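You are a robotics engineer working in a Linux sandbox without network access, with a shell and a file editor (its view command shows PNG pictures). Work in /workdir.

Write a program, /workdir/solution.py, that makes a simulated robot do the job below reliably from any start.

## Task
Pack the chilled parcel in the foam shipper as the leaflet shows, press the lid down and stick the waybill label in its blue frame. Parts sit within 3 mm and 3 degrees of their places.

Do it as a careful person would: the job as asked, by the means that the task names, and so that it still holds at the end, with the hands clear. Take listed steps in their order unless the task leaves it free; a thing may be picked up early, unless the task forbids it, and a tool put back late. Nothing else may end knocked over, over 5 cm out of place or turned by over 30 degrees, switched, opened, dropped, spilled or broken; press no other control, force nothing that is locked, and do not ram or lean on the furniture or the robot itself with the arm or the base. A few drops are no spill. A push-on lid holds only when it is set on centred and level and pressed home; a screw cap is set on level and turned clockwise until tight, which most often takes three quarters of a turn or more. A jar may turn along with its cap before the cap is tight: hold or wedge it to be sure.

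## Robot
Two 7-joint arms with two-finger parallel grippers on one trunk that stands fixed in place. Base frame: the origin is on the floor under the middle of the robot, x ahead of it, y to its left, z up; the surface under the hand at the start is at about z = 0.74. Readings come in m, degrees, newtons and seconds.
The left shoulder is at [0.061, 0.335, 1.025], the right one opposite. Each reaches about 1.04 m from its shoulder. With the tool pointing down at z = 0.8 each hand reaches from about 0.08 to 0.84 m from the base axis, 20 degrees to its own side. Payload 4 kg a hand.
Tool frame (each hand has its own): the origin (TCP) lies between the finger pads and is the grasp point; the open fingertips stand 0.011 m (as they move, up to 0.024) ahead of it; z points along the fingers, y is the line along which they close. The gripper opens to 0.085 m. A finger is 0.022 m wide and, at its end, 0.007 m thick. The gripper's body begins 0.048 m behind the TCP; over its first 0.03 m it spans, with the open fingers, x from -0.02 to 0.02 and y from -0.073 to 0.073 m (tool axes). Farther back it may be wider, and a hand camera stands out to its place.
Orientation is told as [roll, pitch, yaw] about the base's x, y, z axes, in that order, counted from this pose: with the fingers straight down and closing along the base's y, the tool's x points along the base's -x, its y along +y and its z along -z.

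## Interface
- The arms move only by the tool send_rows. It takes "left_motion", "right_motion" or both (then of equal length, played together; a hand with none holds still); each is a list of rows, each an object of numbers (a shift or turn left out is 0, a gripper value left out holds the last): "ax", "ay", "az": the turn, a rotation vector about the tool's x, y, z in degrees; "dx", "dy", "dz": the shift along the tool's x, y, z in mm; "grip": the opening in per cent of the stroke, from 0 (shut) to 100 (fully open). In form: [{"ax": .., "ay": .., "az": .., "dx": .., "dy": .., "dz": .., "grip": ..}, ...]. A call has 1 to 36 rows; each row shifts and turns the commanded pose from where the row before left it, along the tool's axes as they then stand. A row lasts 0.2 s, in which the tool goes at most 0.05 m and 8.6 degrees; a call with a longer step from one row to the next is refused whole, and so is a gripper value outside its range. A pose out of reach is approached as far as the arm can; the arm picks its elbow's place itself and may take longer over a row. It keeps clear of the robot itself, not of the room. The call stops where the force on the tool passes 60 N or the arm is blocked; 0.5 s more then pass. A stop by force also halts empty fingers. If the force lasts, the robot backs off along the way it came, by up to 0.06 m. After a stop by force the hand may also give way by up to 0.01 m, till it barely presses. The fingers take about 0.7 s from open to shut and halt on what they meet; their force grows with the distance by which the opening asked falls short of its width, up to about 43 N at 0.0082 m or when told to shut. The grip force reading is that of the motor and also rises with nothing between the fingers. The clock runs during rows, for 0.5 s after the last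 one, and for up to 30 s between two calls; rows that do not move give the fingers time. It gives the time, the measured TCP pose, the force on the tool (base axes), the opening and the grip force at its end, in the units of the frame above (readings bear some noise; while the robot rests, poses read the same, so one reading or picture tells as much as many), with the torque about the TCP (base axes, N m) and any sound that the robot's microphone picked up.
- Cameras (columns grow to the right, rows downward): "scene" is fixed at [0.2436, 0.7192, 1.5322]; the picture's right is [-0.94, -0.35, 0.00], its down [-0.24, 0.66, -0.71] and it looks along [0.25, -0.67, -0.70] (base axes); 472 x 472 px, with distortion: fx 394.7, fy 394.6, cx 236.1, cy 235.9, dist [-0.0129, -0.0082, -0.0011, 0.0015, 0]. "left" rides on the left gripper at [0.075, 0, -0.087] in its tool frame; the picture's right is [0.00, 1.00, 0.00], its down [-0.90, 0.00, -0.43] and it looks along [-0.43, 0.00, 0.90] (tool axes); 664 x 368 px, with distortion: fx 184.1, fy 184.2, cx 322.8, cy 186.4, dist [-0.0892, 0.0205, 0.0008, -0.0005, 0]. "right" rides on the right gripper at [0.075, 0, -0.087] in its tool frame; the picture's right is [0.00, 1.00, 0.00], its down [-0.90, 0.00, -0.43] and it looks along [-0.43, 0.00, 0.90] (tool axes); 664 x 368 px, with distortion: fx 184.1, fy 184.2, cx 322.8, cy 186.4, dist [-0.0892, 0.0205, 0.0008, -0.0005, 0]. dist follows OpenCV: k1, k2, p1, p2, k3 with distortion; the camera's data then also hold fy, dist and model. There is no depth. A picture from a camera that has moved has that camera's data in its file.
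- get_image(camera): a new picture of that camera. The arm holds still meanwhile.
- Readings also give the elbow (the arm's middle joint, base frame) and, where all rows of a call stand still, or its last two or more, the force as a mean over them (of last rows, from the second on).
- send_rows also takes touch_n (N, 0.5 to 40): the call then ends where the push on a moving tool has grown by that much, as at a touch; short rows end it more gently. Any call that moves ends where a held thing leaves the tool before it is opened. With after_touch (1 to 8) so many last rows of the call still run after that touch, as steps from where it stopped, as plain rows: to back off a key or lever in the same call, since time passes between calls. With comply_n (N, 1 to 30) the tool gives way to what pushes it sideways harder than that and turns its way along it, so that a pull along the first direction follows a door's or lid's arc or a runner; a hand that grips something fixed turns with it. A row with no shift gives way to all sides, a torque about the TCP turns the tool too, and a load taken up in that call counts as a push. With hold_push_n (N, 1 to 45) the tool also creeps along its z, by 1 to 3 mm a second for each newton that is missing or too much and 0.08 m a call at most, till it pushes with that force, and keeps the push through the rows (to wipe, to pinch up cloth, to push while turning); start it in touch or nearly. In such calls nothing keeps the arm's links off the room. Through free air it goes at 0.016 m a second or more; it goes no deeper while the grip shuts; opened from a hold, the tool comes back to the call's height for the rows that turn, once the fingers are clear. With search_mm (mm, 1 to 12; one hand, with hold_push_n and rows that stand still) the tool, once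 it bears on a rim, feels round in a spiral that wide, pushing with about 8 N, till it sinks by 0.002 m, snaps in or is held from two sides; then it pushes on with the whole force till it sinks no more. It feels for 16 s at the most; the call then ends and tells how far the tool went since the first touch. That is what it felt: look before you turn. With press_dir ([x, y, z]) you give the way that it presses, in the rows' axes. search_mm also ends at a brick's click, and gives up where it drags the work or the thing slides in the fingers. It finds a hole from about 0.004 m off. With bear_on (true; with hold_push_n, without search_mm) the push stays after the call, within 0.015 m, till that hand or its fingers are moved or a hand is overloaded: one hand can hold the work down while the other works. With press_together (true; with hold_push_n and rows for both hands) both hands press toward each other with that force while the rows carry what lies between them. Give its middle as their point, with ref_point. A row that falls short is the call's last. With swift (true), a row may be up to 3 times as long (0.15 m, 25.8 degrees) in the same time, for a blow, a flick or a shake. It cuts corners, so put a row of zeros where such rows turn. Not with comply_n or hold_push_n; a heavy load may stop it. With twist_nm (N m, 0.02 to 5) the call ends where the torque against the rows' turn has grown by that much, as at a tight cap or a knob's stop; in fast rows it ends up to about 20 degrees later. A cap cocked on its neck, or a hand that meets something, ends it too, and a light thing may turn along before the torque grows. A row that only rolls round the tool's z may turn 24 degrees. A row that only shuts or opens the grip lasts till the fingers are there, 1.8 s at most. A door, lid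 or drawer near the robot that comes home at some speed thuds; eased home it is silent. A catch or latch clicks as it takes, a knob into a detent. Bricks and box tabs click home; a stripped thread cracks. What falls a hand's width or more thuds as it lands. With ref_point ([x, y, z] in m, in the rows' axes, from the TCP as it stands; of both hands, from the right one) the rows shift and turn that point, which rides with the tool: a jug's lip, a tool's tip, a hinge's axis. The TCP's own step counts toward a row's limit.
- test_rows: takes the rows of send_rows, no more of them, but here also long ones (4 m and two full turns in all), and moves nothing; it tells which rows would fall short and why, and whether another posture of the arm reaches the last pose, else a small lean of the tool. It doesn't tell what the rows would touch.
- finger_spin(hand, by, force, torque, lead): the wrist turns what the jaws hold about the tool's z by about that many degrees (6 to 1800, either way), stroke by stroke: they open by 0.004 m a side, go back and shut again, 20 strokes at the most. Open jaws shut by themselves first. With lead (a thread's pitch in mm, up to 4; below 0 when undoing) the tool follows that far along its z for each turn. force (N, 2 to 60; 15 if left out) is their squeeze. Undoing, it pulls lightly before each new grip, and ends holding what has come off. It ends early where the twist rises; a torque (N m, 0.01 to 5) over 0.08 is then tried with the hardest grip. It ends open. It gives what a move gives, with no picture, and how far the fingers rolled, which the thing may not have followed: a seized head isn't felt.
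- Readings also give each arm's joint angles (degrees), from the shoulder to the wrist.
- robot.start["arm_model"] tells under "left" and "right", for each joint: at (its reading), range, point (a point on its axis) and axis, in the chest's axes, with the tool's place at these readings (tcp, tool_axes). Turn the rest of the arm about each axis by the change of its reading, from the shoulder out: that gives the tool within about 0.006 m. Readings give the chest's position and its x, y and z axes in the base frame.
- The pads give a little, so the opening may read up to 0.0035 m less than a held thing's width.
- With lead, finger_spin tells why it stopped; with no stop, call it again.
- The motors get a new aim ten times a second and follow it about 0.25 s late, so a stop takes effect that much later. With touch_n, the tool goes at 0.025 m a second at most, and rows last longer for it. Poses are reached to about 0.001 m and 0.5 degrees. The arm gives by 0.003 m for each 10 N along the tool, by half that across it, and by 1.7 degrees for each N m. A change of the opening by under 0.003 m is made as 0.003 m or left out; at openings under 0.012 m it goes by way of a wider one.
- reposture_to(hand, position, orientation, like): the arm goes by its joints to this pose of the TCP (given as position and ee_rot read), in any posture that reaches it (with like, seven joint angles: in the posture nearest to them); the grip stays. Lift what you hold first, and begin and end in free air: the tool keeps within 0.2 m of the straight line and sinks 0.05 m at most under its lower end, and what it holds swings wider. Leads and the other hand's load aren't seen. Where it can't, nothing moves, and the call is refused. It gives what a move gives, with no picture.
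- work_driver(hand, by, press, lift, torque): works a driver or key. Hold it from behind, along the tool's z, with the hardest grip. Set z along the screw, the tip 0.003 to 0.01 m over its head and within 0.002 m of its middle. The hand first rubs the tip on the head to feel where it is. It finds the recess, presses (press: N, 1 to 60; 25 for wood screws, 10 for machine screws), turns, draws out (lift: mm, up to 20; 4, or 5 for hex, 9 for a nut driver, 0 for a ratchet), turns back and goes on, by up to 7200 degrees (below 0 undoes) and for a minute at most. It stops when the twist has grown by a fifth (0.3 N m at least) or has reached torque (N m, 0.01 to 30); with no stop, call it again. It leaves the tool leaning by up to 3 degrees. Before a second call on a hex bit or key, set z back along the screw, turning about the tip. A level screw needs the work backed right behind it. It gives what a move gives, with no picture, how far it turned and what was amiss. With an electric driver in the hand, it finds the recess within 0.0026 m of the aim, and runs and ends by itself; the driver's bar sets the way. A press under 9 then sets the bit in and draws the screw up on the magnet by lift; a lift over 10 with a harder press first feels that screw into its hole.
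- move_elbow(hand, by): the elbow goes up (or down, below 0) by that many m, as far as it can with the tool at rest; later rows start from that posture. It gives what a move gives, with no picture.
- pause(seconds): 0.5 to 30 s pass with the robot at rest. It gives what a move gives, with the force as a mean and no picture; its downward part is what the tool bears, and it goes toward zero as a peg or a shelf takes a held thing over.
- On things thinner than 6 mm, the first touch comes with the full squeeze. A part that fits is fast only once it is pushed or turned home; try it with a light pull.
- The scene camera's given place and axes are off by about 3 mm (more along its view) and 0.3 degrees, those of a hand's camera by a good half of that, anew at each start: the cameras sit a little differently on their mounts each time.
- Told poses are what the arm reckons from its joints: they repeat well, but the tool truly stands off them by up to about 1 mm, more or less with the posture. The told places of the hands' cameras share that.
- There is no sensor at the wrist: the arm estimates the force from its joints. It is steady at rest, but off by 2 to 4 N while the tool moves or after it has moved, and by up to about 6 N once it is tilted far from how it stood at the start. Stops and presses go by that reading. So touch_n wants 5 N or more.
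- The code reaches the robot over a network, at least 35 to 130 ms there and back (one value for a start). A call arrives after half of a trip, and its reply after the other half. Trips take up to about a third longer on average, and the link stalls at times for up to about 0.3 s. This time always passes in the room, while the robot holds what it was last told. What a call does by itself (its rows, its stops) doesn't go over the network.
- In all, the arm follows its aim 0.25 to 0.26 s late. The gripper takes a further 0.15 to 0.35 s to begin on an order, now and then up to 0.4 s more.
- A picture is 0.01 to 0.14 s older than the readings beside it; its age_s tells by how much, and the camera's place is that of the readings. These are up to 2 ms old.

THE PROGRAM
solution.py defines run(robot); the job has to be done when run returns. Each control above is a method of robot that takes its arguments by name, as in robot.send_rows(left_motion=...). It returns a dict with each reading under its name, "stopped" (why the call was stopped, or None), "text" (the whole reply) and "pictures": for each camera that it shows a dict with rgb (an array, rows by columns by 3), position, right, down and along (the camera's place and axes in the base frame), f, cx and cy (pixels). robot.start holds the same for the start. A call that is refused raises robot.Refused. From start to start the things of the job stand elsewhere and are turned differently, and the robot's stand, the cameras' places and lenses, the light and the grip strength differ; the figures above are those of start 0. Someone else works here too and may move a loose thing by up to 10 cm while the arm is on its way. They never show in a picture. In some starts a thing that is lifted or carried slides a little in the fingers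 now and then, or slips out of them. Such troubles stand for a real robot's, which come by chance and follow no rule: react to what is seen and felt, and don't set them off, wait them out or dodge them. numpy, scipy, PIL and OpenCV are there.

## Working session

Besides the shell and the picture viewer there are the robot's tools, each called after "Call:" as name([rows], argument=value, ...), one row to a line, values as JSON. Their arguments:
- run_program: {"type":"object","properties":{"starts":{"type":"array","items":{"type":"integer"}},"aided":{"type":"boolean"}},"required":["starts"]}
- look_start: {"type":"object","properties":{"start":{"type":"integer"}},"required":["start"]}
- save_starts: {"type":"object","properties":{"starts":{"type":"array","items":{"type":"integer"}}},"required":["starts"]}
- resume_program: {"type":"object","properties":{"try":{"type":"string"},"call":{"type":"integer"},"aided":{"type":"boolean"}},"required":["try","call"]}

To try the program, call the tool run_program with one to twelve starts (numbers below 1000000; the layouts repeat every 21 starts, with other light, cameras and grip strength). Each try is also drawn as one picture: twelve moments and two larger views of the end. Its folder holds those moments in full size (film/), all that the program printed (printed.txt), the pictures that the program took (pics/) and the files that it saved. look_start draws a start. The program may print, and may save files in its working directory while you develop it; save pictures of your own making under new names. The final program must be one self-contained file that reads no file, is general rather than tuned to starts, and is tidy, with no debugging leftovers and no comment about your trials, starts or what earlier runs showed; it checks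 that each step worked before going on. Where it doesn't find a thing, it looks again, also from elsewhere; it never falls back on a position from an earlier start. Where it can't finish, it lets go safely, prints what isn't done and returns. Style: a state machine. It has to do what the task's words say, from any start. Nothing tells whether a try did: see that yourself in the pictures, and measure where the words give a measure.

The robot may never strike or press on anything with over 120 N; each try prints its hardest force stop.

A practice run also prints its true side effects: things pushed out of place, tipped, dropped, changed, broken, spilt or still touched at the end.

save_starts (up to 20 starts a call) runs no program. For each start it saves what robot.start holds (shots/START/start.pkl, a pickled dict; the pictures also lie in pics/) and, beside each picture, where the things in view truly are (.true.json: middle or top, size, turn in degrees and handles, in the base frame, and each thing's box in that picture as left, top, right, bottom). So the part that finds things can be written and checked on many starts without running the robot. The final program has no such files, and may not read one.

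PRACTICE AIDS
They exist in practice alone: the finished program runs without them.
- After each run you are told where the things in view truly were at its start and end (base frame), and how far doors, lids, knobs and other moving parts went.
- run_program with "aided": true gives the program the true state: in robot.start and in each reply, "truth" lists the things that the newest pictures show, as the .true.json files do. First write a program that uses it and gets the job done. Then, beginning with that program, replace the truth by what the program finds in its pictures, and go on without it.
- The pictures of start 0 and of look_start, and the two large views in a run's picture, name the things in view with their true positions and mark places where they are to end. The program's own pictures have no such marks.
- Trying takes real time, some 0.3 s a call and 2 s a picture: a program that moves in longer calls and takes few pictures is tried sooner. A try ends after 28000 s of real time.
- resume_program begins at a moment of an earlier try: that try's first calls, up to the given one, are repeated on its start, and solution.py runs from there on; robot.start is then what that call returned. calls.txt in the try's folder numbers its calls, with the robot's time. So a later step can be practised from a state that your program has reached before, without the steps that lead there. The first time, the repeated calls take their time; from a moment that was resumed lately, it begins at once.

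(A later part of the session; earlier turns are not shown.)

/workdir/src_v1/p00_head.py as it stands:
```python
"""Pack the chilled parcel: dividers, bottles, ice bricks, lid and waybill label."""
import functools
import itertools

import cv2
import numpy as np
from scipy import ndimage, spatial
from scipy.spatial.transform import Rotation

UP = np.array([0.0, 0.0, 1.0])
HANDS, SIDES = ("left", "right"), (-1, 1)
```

View /workdir/v/a.png

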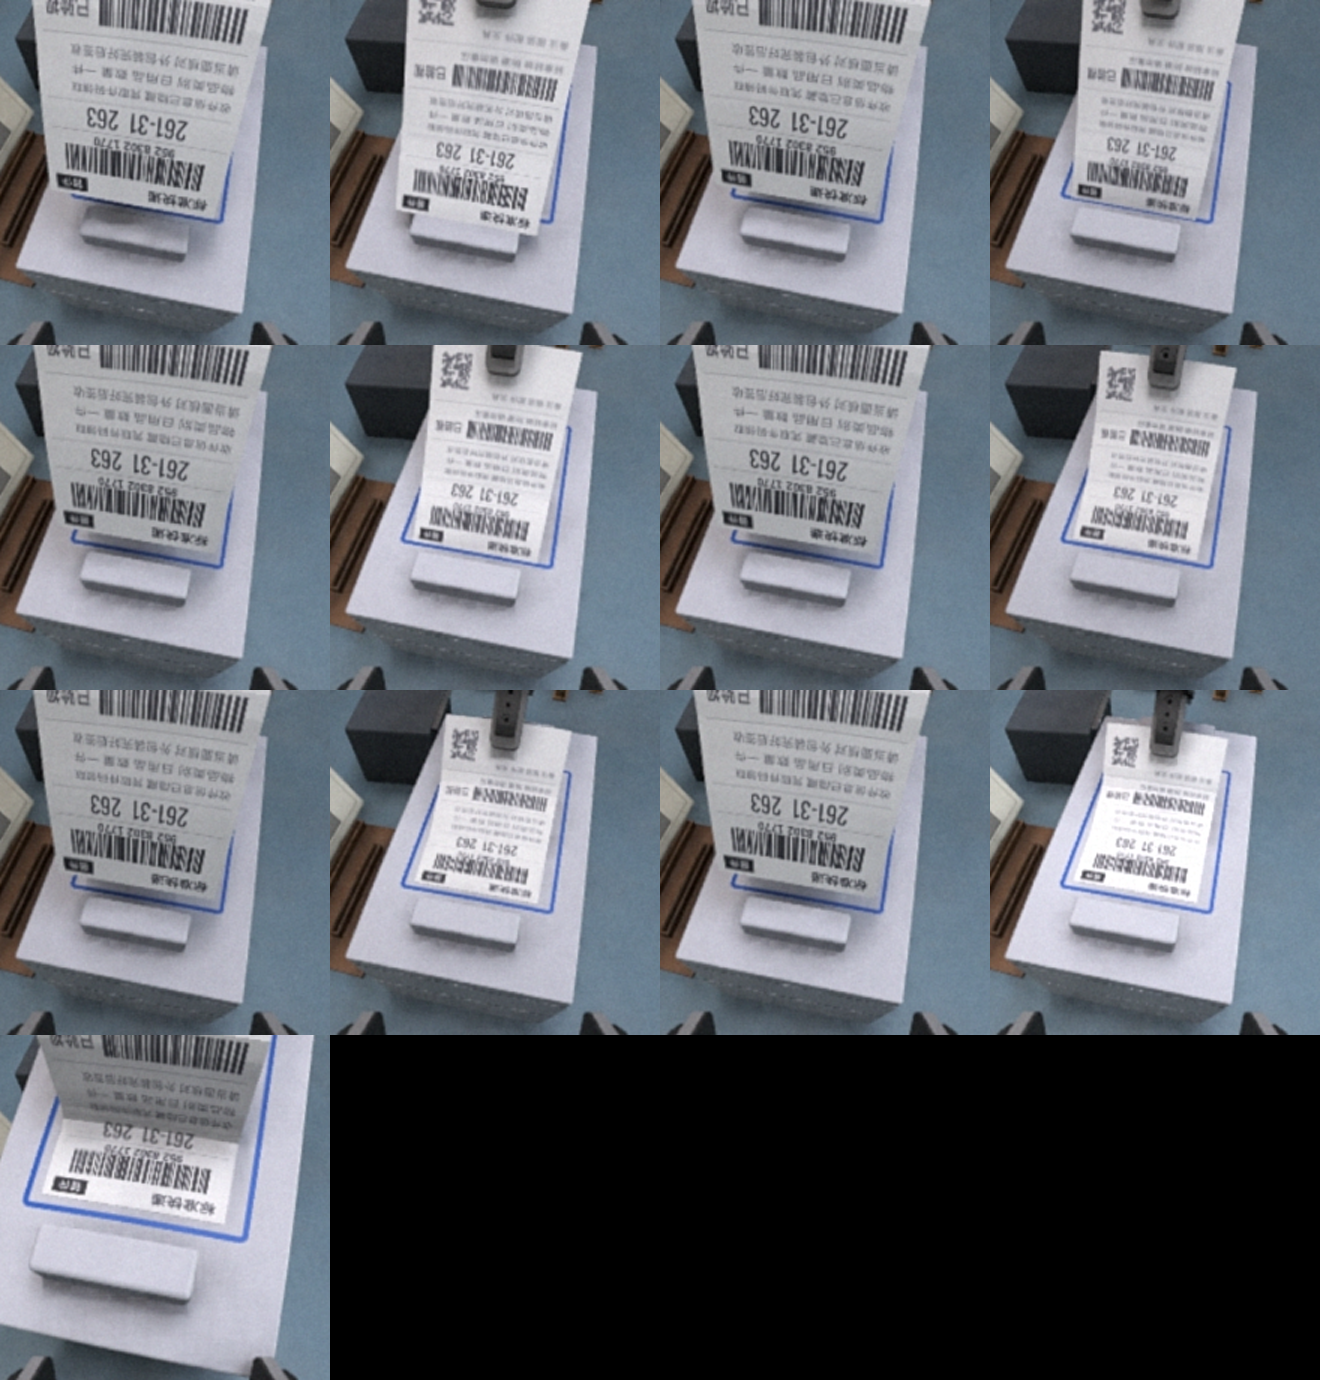

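```bash
cd /workdir && wc -l src/*.py && cat src/p00_head.py src/p05_const.py src/p65_label.py
```

```text
   13 src/p00_head.py
   12 src/p05_const.py
   92 src/p10_geom.py
   73 src/p20_kin.py
   40 src/p25_hand.py
  117 src/p30_view.py
  198 src/p35_fit.py
  134 src/p40_kinds.py
   84 src/p45_room.py
  228 src/p50_arm.py
  176 src/p60_plan.py
  111 src/p65_label.py
   83 src/p68_find.py
  462 src/p70_job.py
 1823 total
"""Pack the chilled parcel: dividers, bottles, ice bricks, lid and waybill label."""
import contextlib
import copy
import functools
import itertools

import cv2
import numpy as np
from scipy import ndimage, spatial
from scipy.spatial.transform import Rotation

UP = np.array([0.0, 0.0, 1.0])
HANDS, SIDES = ("left", "right"), (-1, 1)
# Sizes in metres. A thing's origin is the middle of its underside, its x its long level axis.
TABLE = 0.740
SHIPPER_HALF = (0.1365, 0.078)          # outside of the shipper and of the lid
CAVITY_HALF = (0.119, 0.0605)
CROSS_WALL = 0.093                      # the walls between the bottles' bay and the brick pockets
FLOOR, WALL_TOP, LEDGE, LIP, CAPS = 0.015, 0.042, 0.054, 0.063, 0.093
LID_TOP, HANDLE_TOP = 0.0555, 0.074
HANDLE_AT, HANDLE_HALF = 0.101, (0.011, 0.035)
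FRAME_HALF, FRAME_LINE = (0.0745, 0.0555), 0.004
LABEL_HALF, LABEL_LEVEL = (0.065, 0.046), 0.0755
RACK_HALF, RACK_TOP, RACK_SLOTS = (0.099, 0.058), 0.005, (-0.026, 0.012, 0.050)
FULL_OPENING = 0.085


# ---------------------------------------------------------------- handling the label

LABEL_BITE = 0.018                      # how far the fingers reach over the label's short edge
LABEL_FREE = 2 * LABEL_HALF[0] - LABEL_BITE - 0.002
LABEL_OPENING = 0.028
LABEL_TACK = (0.04, 0, 0)               # where the other hand sticks the label down before it is let go
# How a hand may stand to watch the label: its distance, height and pitch.
STANCES = ((0.10, 0.06, 35), (0.14, 0.06, 43), (0.19, 0.06, 53), (0.15, 0.10, 35), (0.12, 0.08, 20), (0.16, 0.07, 25))


def label_hold(x, height, slope, flip, swing=0.0):
    """A hand that holds a sheet by its faces, in the axes of the label or its frame: the fingertips are at x and
    `height`, and point along x and down by `slope`. `flip` tells on which side the camera is."""
    axes = hand_axes(swing + 90 * flip, 0, flip * (90 - slope))
    return Pose(np.array([x, 0, height]) - tip_ahead(0) * axes[:, 2], axes)


class LabelPlan:
    """The label's move: the arm, its pinch on the feeder, and the end of the frame from which it is laid."""

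    def __init__(self, arm, thing, flip, slope, swing, end, lay_slope):
        self.arm, self.thing, self.end = arm, thing, Pose.flat(0, 0, LID_TOP, end)
        self.pinch = label_hold(LABEL_BITE - LABEL_HALF[0], 0, slope, flip, swing)
        # The label hangs from the fingers. They come down in an arc round its far edge, which lays it out.
        arc = [(LABEL_HALF[0] + 0.003 - LABEL_FREE * np.cos(a), LABEL_FREE * np.sin(a))
               for a in np.radians(np.linspace(70, 9, 16))]
        self.arc = [label_hold(x, height, lay_slope, flip, swing) for x, height in [(arc[0][0], 0.135)] + arc]
        self.shift, self.release, self.tries = Pose(), 0.012, 0

    def pick(self):
        return self.thing.pose @ self.pinch

    def outline(self):
        """Where the label's far end may hang, in tool axes."""
        return (tip_ahead(0) + LABEL_FREE) * np.array([UP, -self.arc[0].R[2]])

    def frame(self, room):
        return room.one(LID).pose @ self.end

    def laying(self, room):
        """The poses that lay the label out, as far as the hand keeps clear of the lid's handle."""
        path = [self.frame(room) @ self.shift @ pose for pose in self.arc]
        while len(path) > 12 and room.gaps(path[-1].at(hand_points(0.0)), self.thing).min() < 0.004:
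            path.pop()
        return path


def label_plan(room, arms):
    """The easiest way to take the label to its frame, or None."""
    label, best, least = room.one(LABEL), None, np.inf
    for arm, flip, swing in itertools.product(arms, SIDES, (0, 12, -12, 24, -24, 36, -36)):
        pinches, lays = [], []
        for slope in (15, 25, 35, 45):
            tool = LabelPlan(arm, label, flip, slope, swing, 0, 40).pick()
            cost = sum(effort(room, arm, tool.moved(-back * label.pose.R[:, 0]), LABEL_OPENING, label) for back in (0, 0.03))
            pinches.append((cost / 2 + (slope / 15) ** 2, slope))
        for end, slope in itertools.product((0, 180), range(44, 81, 6)):
            plan = LabelPlan(arm, label, flip, 15, swing, end, slope)
            cost = sum(effort(room, arm, plan.frame(room) @ plan.arc[k], 0.0, label) for k in (0, -1))
            lays.append((cost / 2 + slope / 4, end, slope))
        cost = min(pinches)[0] + min(lays)[0] + abs(swing) / 2
        if cost < least:
            best, least = LabelPlan(arm, label, flip, min(pinches)[1], swing, *min(lays)[1:]), cost
    return best


def lookouts(room, arm, spot, others):
    """Poses from which the arm's camera sees a spot, clear of the other arm's bodies, the best first."""
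    options = []
    for side, (distance, height, pitch) in itertools.product(range(0, 360, 15), STANCES):
        pose = Pose(spot - distance * heading(side) + height * UP, hand_axes(side, pitch))
        cost = effort(room, arm, pose, FULL_OPENING, None) + 50 * (distance + height)
        if np.isfinite(cost):
            options.append((cost + arm.crowding(pose, others), pose))
    return [pose for cost, pose in sorted(options, key=lambda option: option[0]) if np.isfinite(cost)]


def ink(view, pose, half):
    """The print on a level patch, one value a millimetre: how much darker it is than its paper."""
    xs, ys = (np.arange(-round(1000 * h), round(1000 * h) + 1) / 1000 for h in half)
    uv = view.project(pose.at(np.stack(np.meshgrid(xs, ys, [0.0], indexing="ij"), -1)[:, :, 0]))
    light = cv2.GaussianBlur(view.sample(np.ascontiguousarray(view.rgb[..., 2]), uv), (0, 0), 1.0) + 1
    paper = cv2.morphologyEx(light, cv2.MORPH_CLOSE, np.ones((17, 17)))
    return (1 - light / paper) * cv2.erode(view.sample(view.clear, uv), np.ones((5, 5)))


class Print:
    """The label's print, as a view shows it on the label at a known pose."""

    HALF, REACH = np.subtract(LABEL_HALF, 0.003), 0.025

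    def __init__(self, view, pose):
        self.ink = ink(view, pose, self.HALF)

    def match(self, view, frame, start=-1.0):
        """The label's pose in the frame's axes, from its print beyond x = start, or None if it doesn't show."""
        skip = max(0, round(1000 * (start + self.HALF[0])))

        def trial(yaw):
            turned = Pose.flat(0, 0, 0, yaw)
            seen = ink(view, frame @ turned, self.HALF + self.REACH)
            scores = cv2.matchTemplate(seen[skip:], self.ink[skip:], cv2.TM_CCOEFF_NORMED)
            fine = cv2.resize(scores, None, fx=5, fy=5, interpolation=cv2.INTER_CUBIC)
            x, y = (np.array(np.unravel_index(fine.argmax(), fine.shape)) - 2) / 5000 - self.REACH
            return float(fine.max()), yaw, turned @ Pose((x, y, 0))

        rough = max(map(trial, range(-10, 11, 2)))[1]
        score, _, pose = max(map(trial, rough + np.arange(-1.5, 1.6, 0.25)))
        return pose if score > 0.55 else None
```

```bash
cd /workdir && cat src/p70_job.py
```

```text
# ---------------------------------------------------------------- the job

MOST_SETBACKS, MOST_SURVEYS = 20, 5
# A part that doesn't go in is tried a little aside, in the shipper's axes.
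NUDGES = 0.0015 * np.array([(0, 0, 0), (0, 0, 0), (1, 0, 0), (-1, 0, 0), (0, 1, 0), (0, -1, 0)])


class Job:
    """A state machine: each state is a method that does one step, checks it and gives the next state.
    A step that fails raises a Setback, which leads to the state `recover`."""

    def __init__(self, robot):
        self.link, self.room = Link(robot), Room()
        self.arms = [Arm(self.link, hand) for hand in HANDS]
        self.views, self.pressed = {}, set()
        self.plan = self.print = None
        self.setbacks = self.surveys = 0

    def run(self, state=None):
        state = state or self.survey
        while state:
            try:
                state = state()
            except Setback as setback:
                print(f"{state.__name__}: {setback}")
                self.setbacks += 1
                state = self.recover if self.setbacks <= MOST_SETBACKS else self.finish

    def free_arms(self):
        return [arm for arm in self.arms if not arm.load]

    def use(self, arm):
        """Makes this arm the working one, and puts the other out of the way."""
        self.arms.sort(key=lambda other: other is not arm)
        self.arms[1].retire(self.room)
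        return arm

    def look_round(self, spot):
        """Two views of a spot from above, with a free arm."""
        arm, views = self.use(self.free_arms()[0]), []
        ahead = bearing(spot - arm.kinematics.shoulder)
        for side in sorted((ahead - 45, ahead + 45), key=lambda side: -heading(side) @ arm.aim.R[:, 0]):
            pose = Pose(spot - 0.12 * heading(side), hand_axes(side, 20)).at_height(1.0)
            arm.travel(arm.within_reach(pose), self.room)
            views.append(arm.look())
        return views

    def look_down(self, spot):
        """A close view of a spot on the lid, with a free arm."""
        arm = self.use(self.free_arms()[0])
        axes = hand_axes(bearing(arm.aim.R[:, 0]))
        arm.travel(arm.within_reach(Pose(spot - 0.03 * axes[:, 0], axes).at_height(0.95)), self.room)
        return arm.look()

    def find_shipper(self):
        """Looks for the open shipper round its last place, and gives the views."""
        last = self.room.one(SHIPPER).pose
        views = self.look_round(last.p)
        if not sight_shipper(self.room, views, [pose for pose, _ in SHIPPER.spot(views, around(last, 0.16), 4)]):
            raise Setback("the shipper isn't in sight")
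        return views

    # ---- taking stock

    def survey(self):
        """Each arm looks over its half of the bench, each time from a little elsewhere."""
        shift = np.array([(0, 0), (-0.09, 0.07), (0.04, -0.07)][self.surveys % 3])
        self.surveys += 1
        for arm in sorted(self.free_arms(), key=lambda arm: -abs(arm.pose.p[1])):
            if arm in self.views:
                continue
            self.use(arm)
            out, views = arm.kinematics.outward, []
            for x, y, side in ((0.56, 0.42, -90), (0.56, 0.18, -90), (0.58, 0.04, 0)):
                pose = Pose((x + shift[0], out * (y + shift[1]), 1.03), hand_axes(out * side))
                arm.travel(arm.within_reach(pose), self.room)
                views.append(arm.look())
            if not arm.calibrated:
                self.calibrate(arm, views)
            self.views[arm] = views
        return self.take_stock

    def calibrate(self, arm, views):
        """Takes the camera's colour cast from the table, and its mount error from close looks at the shipper."""
        gain = (TABLE_COLOUR / np.median(np.vstack([view.table_colours() for view in views]), 0)).astype(np.float32)
        arm.gain = arm.gain * gain
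        for view in views:
            view.rgb *= gain
        pose = spot_shipper(views)
        if not pose:
            raise Setback("the shipper isn't in sight")
        for side, height in ((-60, 0.92), (10, 0.90), (100, 0.88)):
            axes = hand_axes(-arm.kinematics.outward * side)
            arm.travel(arm.within_reach(Pose(pose.p - 0.025 * axes[:, 0], axes).at_height(height)), self.room)
            views.append(arm.look())
        mount, pose = calibrate(views, SHIPPER.shape, pose, arm.mount)
        fits = [Fit(SHIPPER.shape, pose, [view], ON_LEVEL / 100, reaches=(2,)) for view in views]
        if any(fit.seen > 100 and fit.share < 0.5 for fit in fits) or not all(fit.good() for fit in fits[-3:]):
            raise Setback("the shipper's pictures don't agree")
        arm.mount, arm.calibrated = mount, True
        self.room.things = [Thing(SHIPPER, pose)]

    def take_stock(self):
        """Notes all things that aren't packed yet."""
        room, views, self.views = self.room, sum(self.views.values(), []), {}
        if not room.one(RACK):
            rack = find_rack(views)
            if not rack:
                raise Setback("the divider rack isn't in sight")
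            room.furnish(rack, views)
        held = [arm.load.thing for arm in self.arms if arm.load]
        room.things = [thing for thing in room.things if thing.place or thing.kind in (SHIPPER, RACK) or thing in held]
        rack = room.one(RACK).pose
        room.things += [Thing(kind, fit.pose) for kind, fit in racked(rack, views)]
        area = (*BENCH[:2], rack.p[1] - 0.52, rack.p[1] + 0.58)
        for kind, count in STOCK.items():
            fits = [fit for fit in kind.find(views, area, count + 1) if not room.in_shipper(fit.pose)]
            room.things += [Thing(kind, fit.pose) for fit in fits[:count - len(room.all(kind))]]
        for label in room.loose(LABEL):
            room.dispenser = label.pose = label.pose if label.pose.R[0, 0] > 0 else label.pose @ Pose.flat(0, 0, 0, 180)
        return self.choose

    def look_again(self):
        return self.survey if self.surveys < MOST_SURVEYS else self.finish

    def choose(self):
        """Picks the next step of the leaflet."""
        room, self.plan = self.room, None
        if not all(map(room.at, PACKING)):
            return self.plan_move
        if LID not in self.pressed:
            return self.press_lid
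        if room.at(LABEL_PLACE):
            return self.inspect_label if LABEL in self.pressed else self.press_label
        self.plan = next((arm.load for arm in self.arms if arm.load), None)
        if self.plan:
            return self.post_watcher
        return self.sight_label if room.one(LABEL) else self.look_again

    # ---- packing

    def plan_move(self):
        room, shipper, arms = self.room, self.room.one(SHIPPER).pose, self.free_arms()
        place = next(place for place in PACKING if not room.at(place))
        loose, target = sorted(room.loose(place.kind), key=lambda thing: apart(thing.pose, shipper)), shipper @ place.pose
        plans = itertools.chain((best_plan(room, arms, thing, GRASPS[thing.kind], target, place) for thing in loose),
                                (staging_plan(room, arms, thing, target) for thing in loose))
        self.plan = next(filter(None, plans), None)
        return self.approach if self.plan else self.look_again

    def approach(self):
        plan, arm = self.plan, self.use(self.plan.arm)
        planned = plan.thing.pose
        arm.travel(arm.within_reach(plan.pick().raised(plan.grasp.depth + 0.018)), self.room, plan.grasp.opening)
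        if not locate(self.room, plan.thing, [arm.look()]):
            raise Setback(f"the {plan.thing.kind.name} isn't where it was")
        if apart(planned, plan.thing.pose) > 0.008 or planned.angle_to(plan.thing.pose) > 8:
            return self.choose
        return self.take

    def take(self):
        plan, arm = self.plan, self.plan.arm
        pick = plan.pick()
        arm.go(pick.raised(plan.grasp.depth + 0.005))
        if not arm.line(pick, 0.005, touch_n=10):
            raise Setback("the fingers met something")
        arm.settle(pick)
        arm.grip(0)
        if plan.thing.kind is LID:
            arm.follow([arm.aim])
        if not plan.is_held():
            arm.grip(plan.grasp.opening)
            raise Setback(f"the fingers missed the {plan.thing.kind.name}")
        arm.load = plan
        if not plan.grasp.tipped.tilt:
            plan.note_hold(arm.pose)
        arm.line(arm.aim.moved((plan.thing.pose @ plan.grasp.tipped).R[:, 2] * 0.02), 0.007)
        return self.carry

    def carry(self):
        """Brings the thing over the shipper, and looks at both."""
        plan, arm, room = self.plan, self.use(self.plan.arm), self.room
        kind = plan.thing.kind
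        above = plan.put(room).raised(room.highest(plan.thing) + HEADROOM - plan.target(room).p[2])
        if kind is LID:
            above = above.moved(0.14 * above.R[:, 1] * np.sign(above.R[:, 1] @ (plan.pick().p - above.p) or 1))
        if plan.is_held():
            arm.travel(arm.within_reach(above), room)
        if not plan.is_held():
            raise Setback(f"the {kind.name} has slipped out")
        view = arm.look()
        if kind not in DIVIDERS:
            plan.note_slide(view, plan.held_kind().shape)
        view.hide(arm.pose.at(plan.outline()))
        if plan.place.packed and not sight_shipper(room, [view]):
            return self.seek_shipper
        return self.set_lid if plan.place is LID_PLACE else self.insert

    def seek_shipper(self):
        self.find_shipper()
        return self.carry

    def line_up(self, entry):
        """Brings the held thing over its place and down to the entry. Gives by how much the aim must lead."""
        arm = self.plan.arm
        if apart(arm.aim, entry) > 0.004 or arm.aim.angle_to(entry) > 2:
            arm.go(arm.within_reach(entry.at_height(max(arm.aim.p[2], entry.p[2] + 0.015))))
        if not arm.line(entry, 0.005, touch_n=8):
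            raise Setback(f"the {self.plan.thing.kind.name} met something above its place")
        return arm.settle(entry).p - entry.p

    def insert(self):
        """Lowers the thing till it touches, which must be where it stands on the floor."""
        plan, arm, room = self.plan, self.plan.arm, self.room
        axes = room.one(SHIPPER).pose.R
        put, bias = plan.put(room).moved(axes @ NUDGES[plan.tries % len(NUDGES)]), axes @ plan.place.bias
        rim = TABLE + LIP - plan.target(room).p[2] if plan.place.packed else 0.0
        put = put.moved(self.line_up(put.moved(bias).raised(rim + 0.005)))
        corners = [arm.aim]
        if plan.place.packed:
            corners += [put.moved(bias).raised(rim - 0.006), put.raised(rim - 0.012), put.raised(0.006)]
        path = [pose for a, b in zip(corners, corners[1:]) for pose in between(a, b, 0.004)]
        arm.follow(path + between(corners[-1], put.raised(-0.01), 0.002), touch_n=8)
        if not plan.is_held() or abs(arm.pose.p[2] - plan.put(room).p[2]) > 0.005:
            raise Setback(f"the {plan.thing.kind.name} doesn't go in")
        return self.let_go

    def set_lid(self):
        """A squeezed lid is too narrow for the shipper: it is set on the bottles' caps and sinks as it is let go."""
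        plan, arm = self.plan, self.plan.arm
        put, end = plan.put(self.room), plan.target(self.room).R[:, 0] * np.sign(plan.grasp.tool.p[0])
        put = put.moved(-0.0007 * end)
        put = put.moved(self.line_up(put.raised(CAPS - LEDGE + 0.008)))
        arm.line(put.raised(CAPS - LEDGE + 0.001 if plan.held_kind() is SQUEEZED_LID else 0.0), 0.003, touch_n=8)
        return self.let_go

    def let_go(self):
        plan, arm, room = self.plan, self.plan.arm, self.room
        plan.thing.pose, plan.thing.place = plan.target(room), plan.place if plan.place.packed else None
        arm.let_go()
        clear = arm.aim.raised(plan.grasp.depth + 0.008)
        above = arm.within_reach(clear.at_height(room.highest() + 0.06))
        arm.follow(between(arm.aim, clear, 0.012) + between(clear, above, 0.03))
        arm.grip(FULL_OPENING)
        if not plan.place.packed:
            return self.choose
        return self.inspect_lid if plan.place is LID_PLACE else self.inspect

    def inspect(self):
        """Checks that the part stands in its place; in doubt, from two more sides."""
        thing, left_at, views = self.plan.thing, self.plan.thing.pose, [self.plan.arm.look()]
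        if sight_shipper(self.room, views) and stands_packed(thing, views) or stands_packed(thing, self.find_shipper()):
            return self.choose
        thing.pose, thing.place = left_at, None
        raise Setback(f"the {thing.kind.name} isn't in its place")

    # ---- the lid

    def inspect_lid(self):
        """Checks that the lid lies level and flush on the shipper. If not, it counts as loose where it lies."""
        room, lid, self.plan = self.room, self.room.one(LID), None
        fit = Fit(LID.shape, lid.pose, [self.look_down(lid.pose.p)], ANYHOW, reaches=(8, 4, 2, 2))
        pose = fit.pose if fit.good(0.7) else find_lid(self.look_round(lid.pose.p), lid.pose)
        if pose and np.abs(pose.at(slab(SHIPPER_HALF, 0, 0))[:, 2] - TABLE - LEDGE).max() < 0.004:
            flush = Pose.flat(*pose.p[:2], TABLE, pose.yaw)
            room.move(room.one(SHIPPER), flush)
            room.move(lid, flush.raised(LEDGE))
            lid.place = LID_PLACE
            return self.choose
        lid.place = None
        self.pressed.discard(LID)
        if pose:
            room.move(lid, pose)
        else:
            room.things.remove(lid)
        raise Setback("the lid isn't seated")

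    def press(self, spots, forces):
        arm, pads = easiest_press(self.room, self.free_arms(), spots)
        if not arm:
            raise Setback("the lid can't be reached")
        self.use(arm).press(pads, forces, self.room)

    def press_lid(self):
        self.press(self.room.one(LID).pose.at([(x, 0, LID_TOP) for x in (0, 0.06, -0.06)]), (35, 18, 18))
        self.pressed.add(LID)
        return self.inspect_lid

    # ---- the label

    def sight_label(self):
        """Finds the label on its feeder and learns its print."""
        room, label = self.room, self.room.one(LABEL)
        arm = self.use(min(self.arms, key=lambda arm: np.linalg.norm(arm.kinematics.shoulder - label.pose.p)))
        arm.travel(arm.within_reach(label.pose @ Pose((-0.09, 0, 0.06), hand_axes(0, 30))), room)
        view, last = arm.look(), label.pose
        if not locate(room, label, [view]):
            room.things.remove(label)
            raise Setback("the label isn't on its feeder")
        room.dispenser = label.pose
        if apart(label.pose, last) > 0.015:
            return self.sight_label
        self.print, self.plan = Print(view, label.pose), label_plan(room, self.arms)
        if not self.plan:
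            raise Setback("the label can't be reached")
        return self.pinch_label

    def pinch_label(self):
        """Takes the label by the end that stands out from the feeder."""
        plan, arm, room = self.plan, self.use(self.plan.arm), self.room
        pinch = plan.pick()
        before = pinch.moved(-0.03 * plan.thing.pose.R[:, 0])
        arm.travel(before, room, LABEL_OPENING)
        came = arm.line(pinch, 0.006, touch_n=10)
        if came:
            arm.settle(pinch)
            arm.grip(0)
        if not came or arm.width > 0.008:
            arm.grip(LABEL_OPENING)
            arm.line(before, 0.006)
            raise Setback("the fingers met the feeder")
        arm.line(pinch.raised(0.03), 0.005)
        arm.line(arm.within_reach(before.raised(0.19)), 0.015)
        if locate(room, plan.thing, [arm.look()]):
            raise Setback("the label stayed on its feeder")
        arm.load = plan
        return self.post_watcher

    def post_watcher(self):
        """The free hand takes up a post from which it sees the frame, and checks that the lid is where it was."""
        plan, room, watcher = self.plan, self.room, self.free_arms()[0]
        bodies = [plan.arm.body(pose) for pose in [plan.arm.aim] + plan.laying(room)[::4]]
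        posts = lookouts(room, watcher, plan.frame(room).at(LABEL_TACK), bodies)
        path = next(filter(None, (watcher.way(post, room) for post in posts[2 * plan.tries:][:10])), None)
        if not path or not watcher.follow(path, FULL_OPENING):
            raise Setback("there is no post from which to watch the label")
        if not sight_shipper(room, [watcher.look()]):
            raise Setback("the lid isn't where it was")
        return self.lay_label

    def lay_label(self):
        """One hand lays the label out in the frame, and shifts it as the other hand's camera tells."""
        plan, arm, room, watcher = self.plan, self.plan.arm, self.room, self.free_arms()[0]
        arm.travel(plan.laying(room)[0], room)
        for _ in range(4):
            path = plan.laying(room)
            if not arm.follow(between(arm.aim, path[0], 0.015) + path[1:]):
                raise Setback("the label didn't come down")
            view = watcher.look()
            view.hide_hand(arm.pose, arm.width)
            off = sight_shipper(room, [view]) and self.print.match(view, plan.frame(room), 0.012)
            if off and np.linalg.norm(off.p) < 0.002 and abs(off.yaw) < 1.5:
                return self.stick_label
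            arm.follow(path[-2::-1])
            if not off:
                raise Setback("the label isn't seen in the frame")
            plan.shift = off.inv() @ plan.shift
        raise Setback("the label doesn't come to lie in its frame")

    def stick_label(self):
        """The free hand tacks the label down, where there is room for it, and the other lets go."""
        plan, arm, room = self.plan, self.plan.arm, self.room
        helper, pads = easiest_press(room, self.free_arms(), [plan.frame(room).at(LABEL_TACK)], [arm.body(arm.aim)])
        if helper:
            with contextlib.suppress(Setback):
                helper.press(pads, [12], room)
        plan.thing.pose, plan.thing.place = plan.frame(room), LABEL_PLACE
        arm.let_go()
        arm.line(arm.aim.moved(-0.04 * arm.aim.R[:, 2]), 0.005)
        arm.lift(0.06)
        return self.choose

    def press_label(self):
        spots = [(x, y, 0) for x in (0.026, 0.052, 0, -0.026, -0.052) for y in (0, 0.034, -0.034)]
        self.press(self.room.one(LABEL).pose.at(spots), itertools.repeat(12))
        self.pressed.add(LABEL)
        return self.inspect_lid

    def inspect_label(self):
        """Checks that the label lies in its frame. One that is stuck amiss can only be told of."""
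        label = self.room.one(LABEL)
        view = self.look_down(label.pose.p)
        sight_shipper(self.room, [view])
        offs = [self.print.match(view, label.pose @ Pose.flat(0, 0, 0, end)) for end in (0, 180)]
        if not any(off and np.linalg.norm(off.p) < 0.003 and abs(off.yaw) < 3 for off in offs):
            label.place = None
        return self.finish

    # ---- when a step has failed

    def recover(self):
        """Takes the hands up, and goes on with what is still held or looks for what isn't."""
        plan, room = self.plan, self.room
        for arm in self.arms:
            arm.line(arm.within_reach(arm.aloft(arm.aim, room)), 0.012)
        if not all(arm.calibrated for arm in self.arms) or not room.one(RACK):
            return self.survey
        if plan:
            plan.tries += 1
        if room.at(LID_PLACE):
            return self.inspect_lid
        if not plan or plan.thing.place:
            return self.choose
        return self.retry if plan.arm.load else self.seek

    def retry(self):
        plan, thing = self.plan, self.plan.thing
        if not plan.is_held():
            below = (plan.arm.pose @ plan.in_hand).at_height(thing.pose.p[2])
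            if apart(below, plan.target(self.room)) < 0.01:
                return self.let_go
            plan.arm.load = None
            if apart(below, thing.pose) > 0.01:
                thing.pose = Pose.flat(*below.p, below.yaw)
            return self.seek
        if thing.kind in DIVIDERS:
            return self.show_divider
        if plan.tries > len(NUDGES):
            plan.turn_back()
        return self.carry

    def show_divider(self):
        """Shows the held divider to the other hand's camera, as its own sees it only edge on."""
        plan, arm, room, watcher = self.plan, self.use(self.plan.arm), self.room, self.free_arms()[0]
        spot, side = np.array([0.45, 0, 0.89]), -60 * watcher.kinematics.outward
        poses = [Pose.flat(*spot, side + quarter) @ plan.in_hand.inv() for quarter in (90, -90)]
        arm.travel(min(poses, key=lambda pose: effort(room, arm, pose, 0.0, plan.thing)), room)
        watcher.travel(Pose(spot - 0.17 * heading(side) + 0.04 * UP, hand_axes(side, 65)), room)
        view = watcher.look()
        view.hide_hand(arm.pose, arm.width)
        plan.note_slide(view, plan.thing.kind.outline)
        return self.carry

    def seek(self):
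        """Looks for a thing that was moved or has fallen."""
        thing = self.plan.thing
        if thing.kind is LID:
            return self.inspect_lid
        if not locate(self.room, thing, self.look_round(thing.pose.p), 0.2):
            self.room.things.remove(thing)
        return self.choose

    def finish(self):
        """Puts back what is still held, takes the hands away and tells what isn't done."""
        room = self.room
        for arm in self.arms:
            with contextlib.suppress(Setback):
                if arm.load:
                    back = arm.load.pick()
                    arm.travel(back.raised(0.04), room)
                    arm.line(back, 0.004, touch_n=8)
                    arm.let_go()
                arm.retire(room)
        undone = [f"a {place.kind.name} isn't in its place" for place in PACKING + [LABEL_PLACE] if not room.at(place)]
        undone += [f"the {kind.name} isn't pressed down" for kind in (LID, LABEL) if kind not in self.pressed]
        print("Not done: " + "; ".join(undone) if undone else "The parcel is packed, shut and labelled.")


def run(robot):
    Job(robot).run()
```

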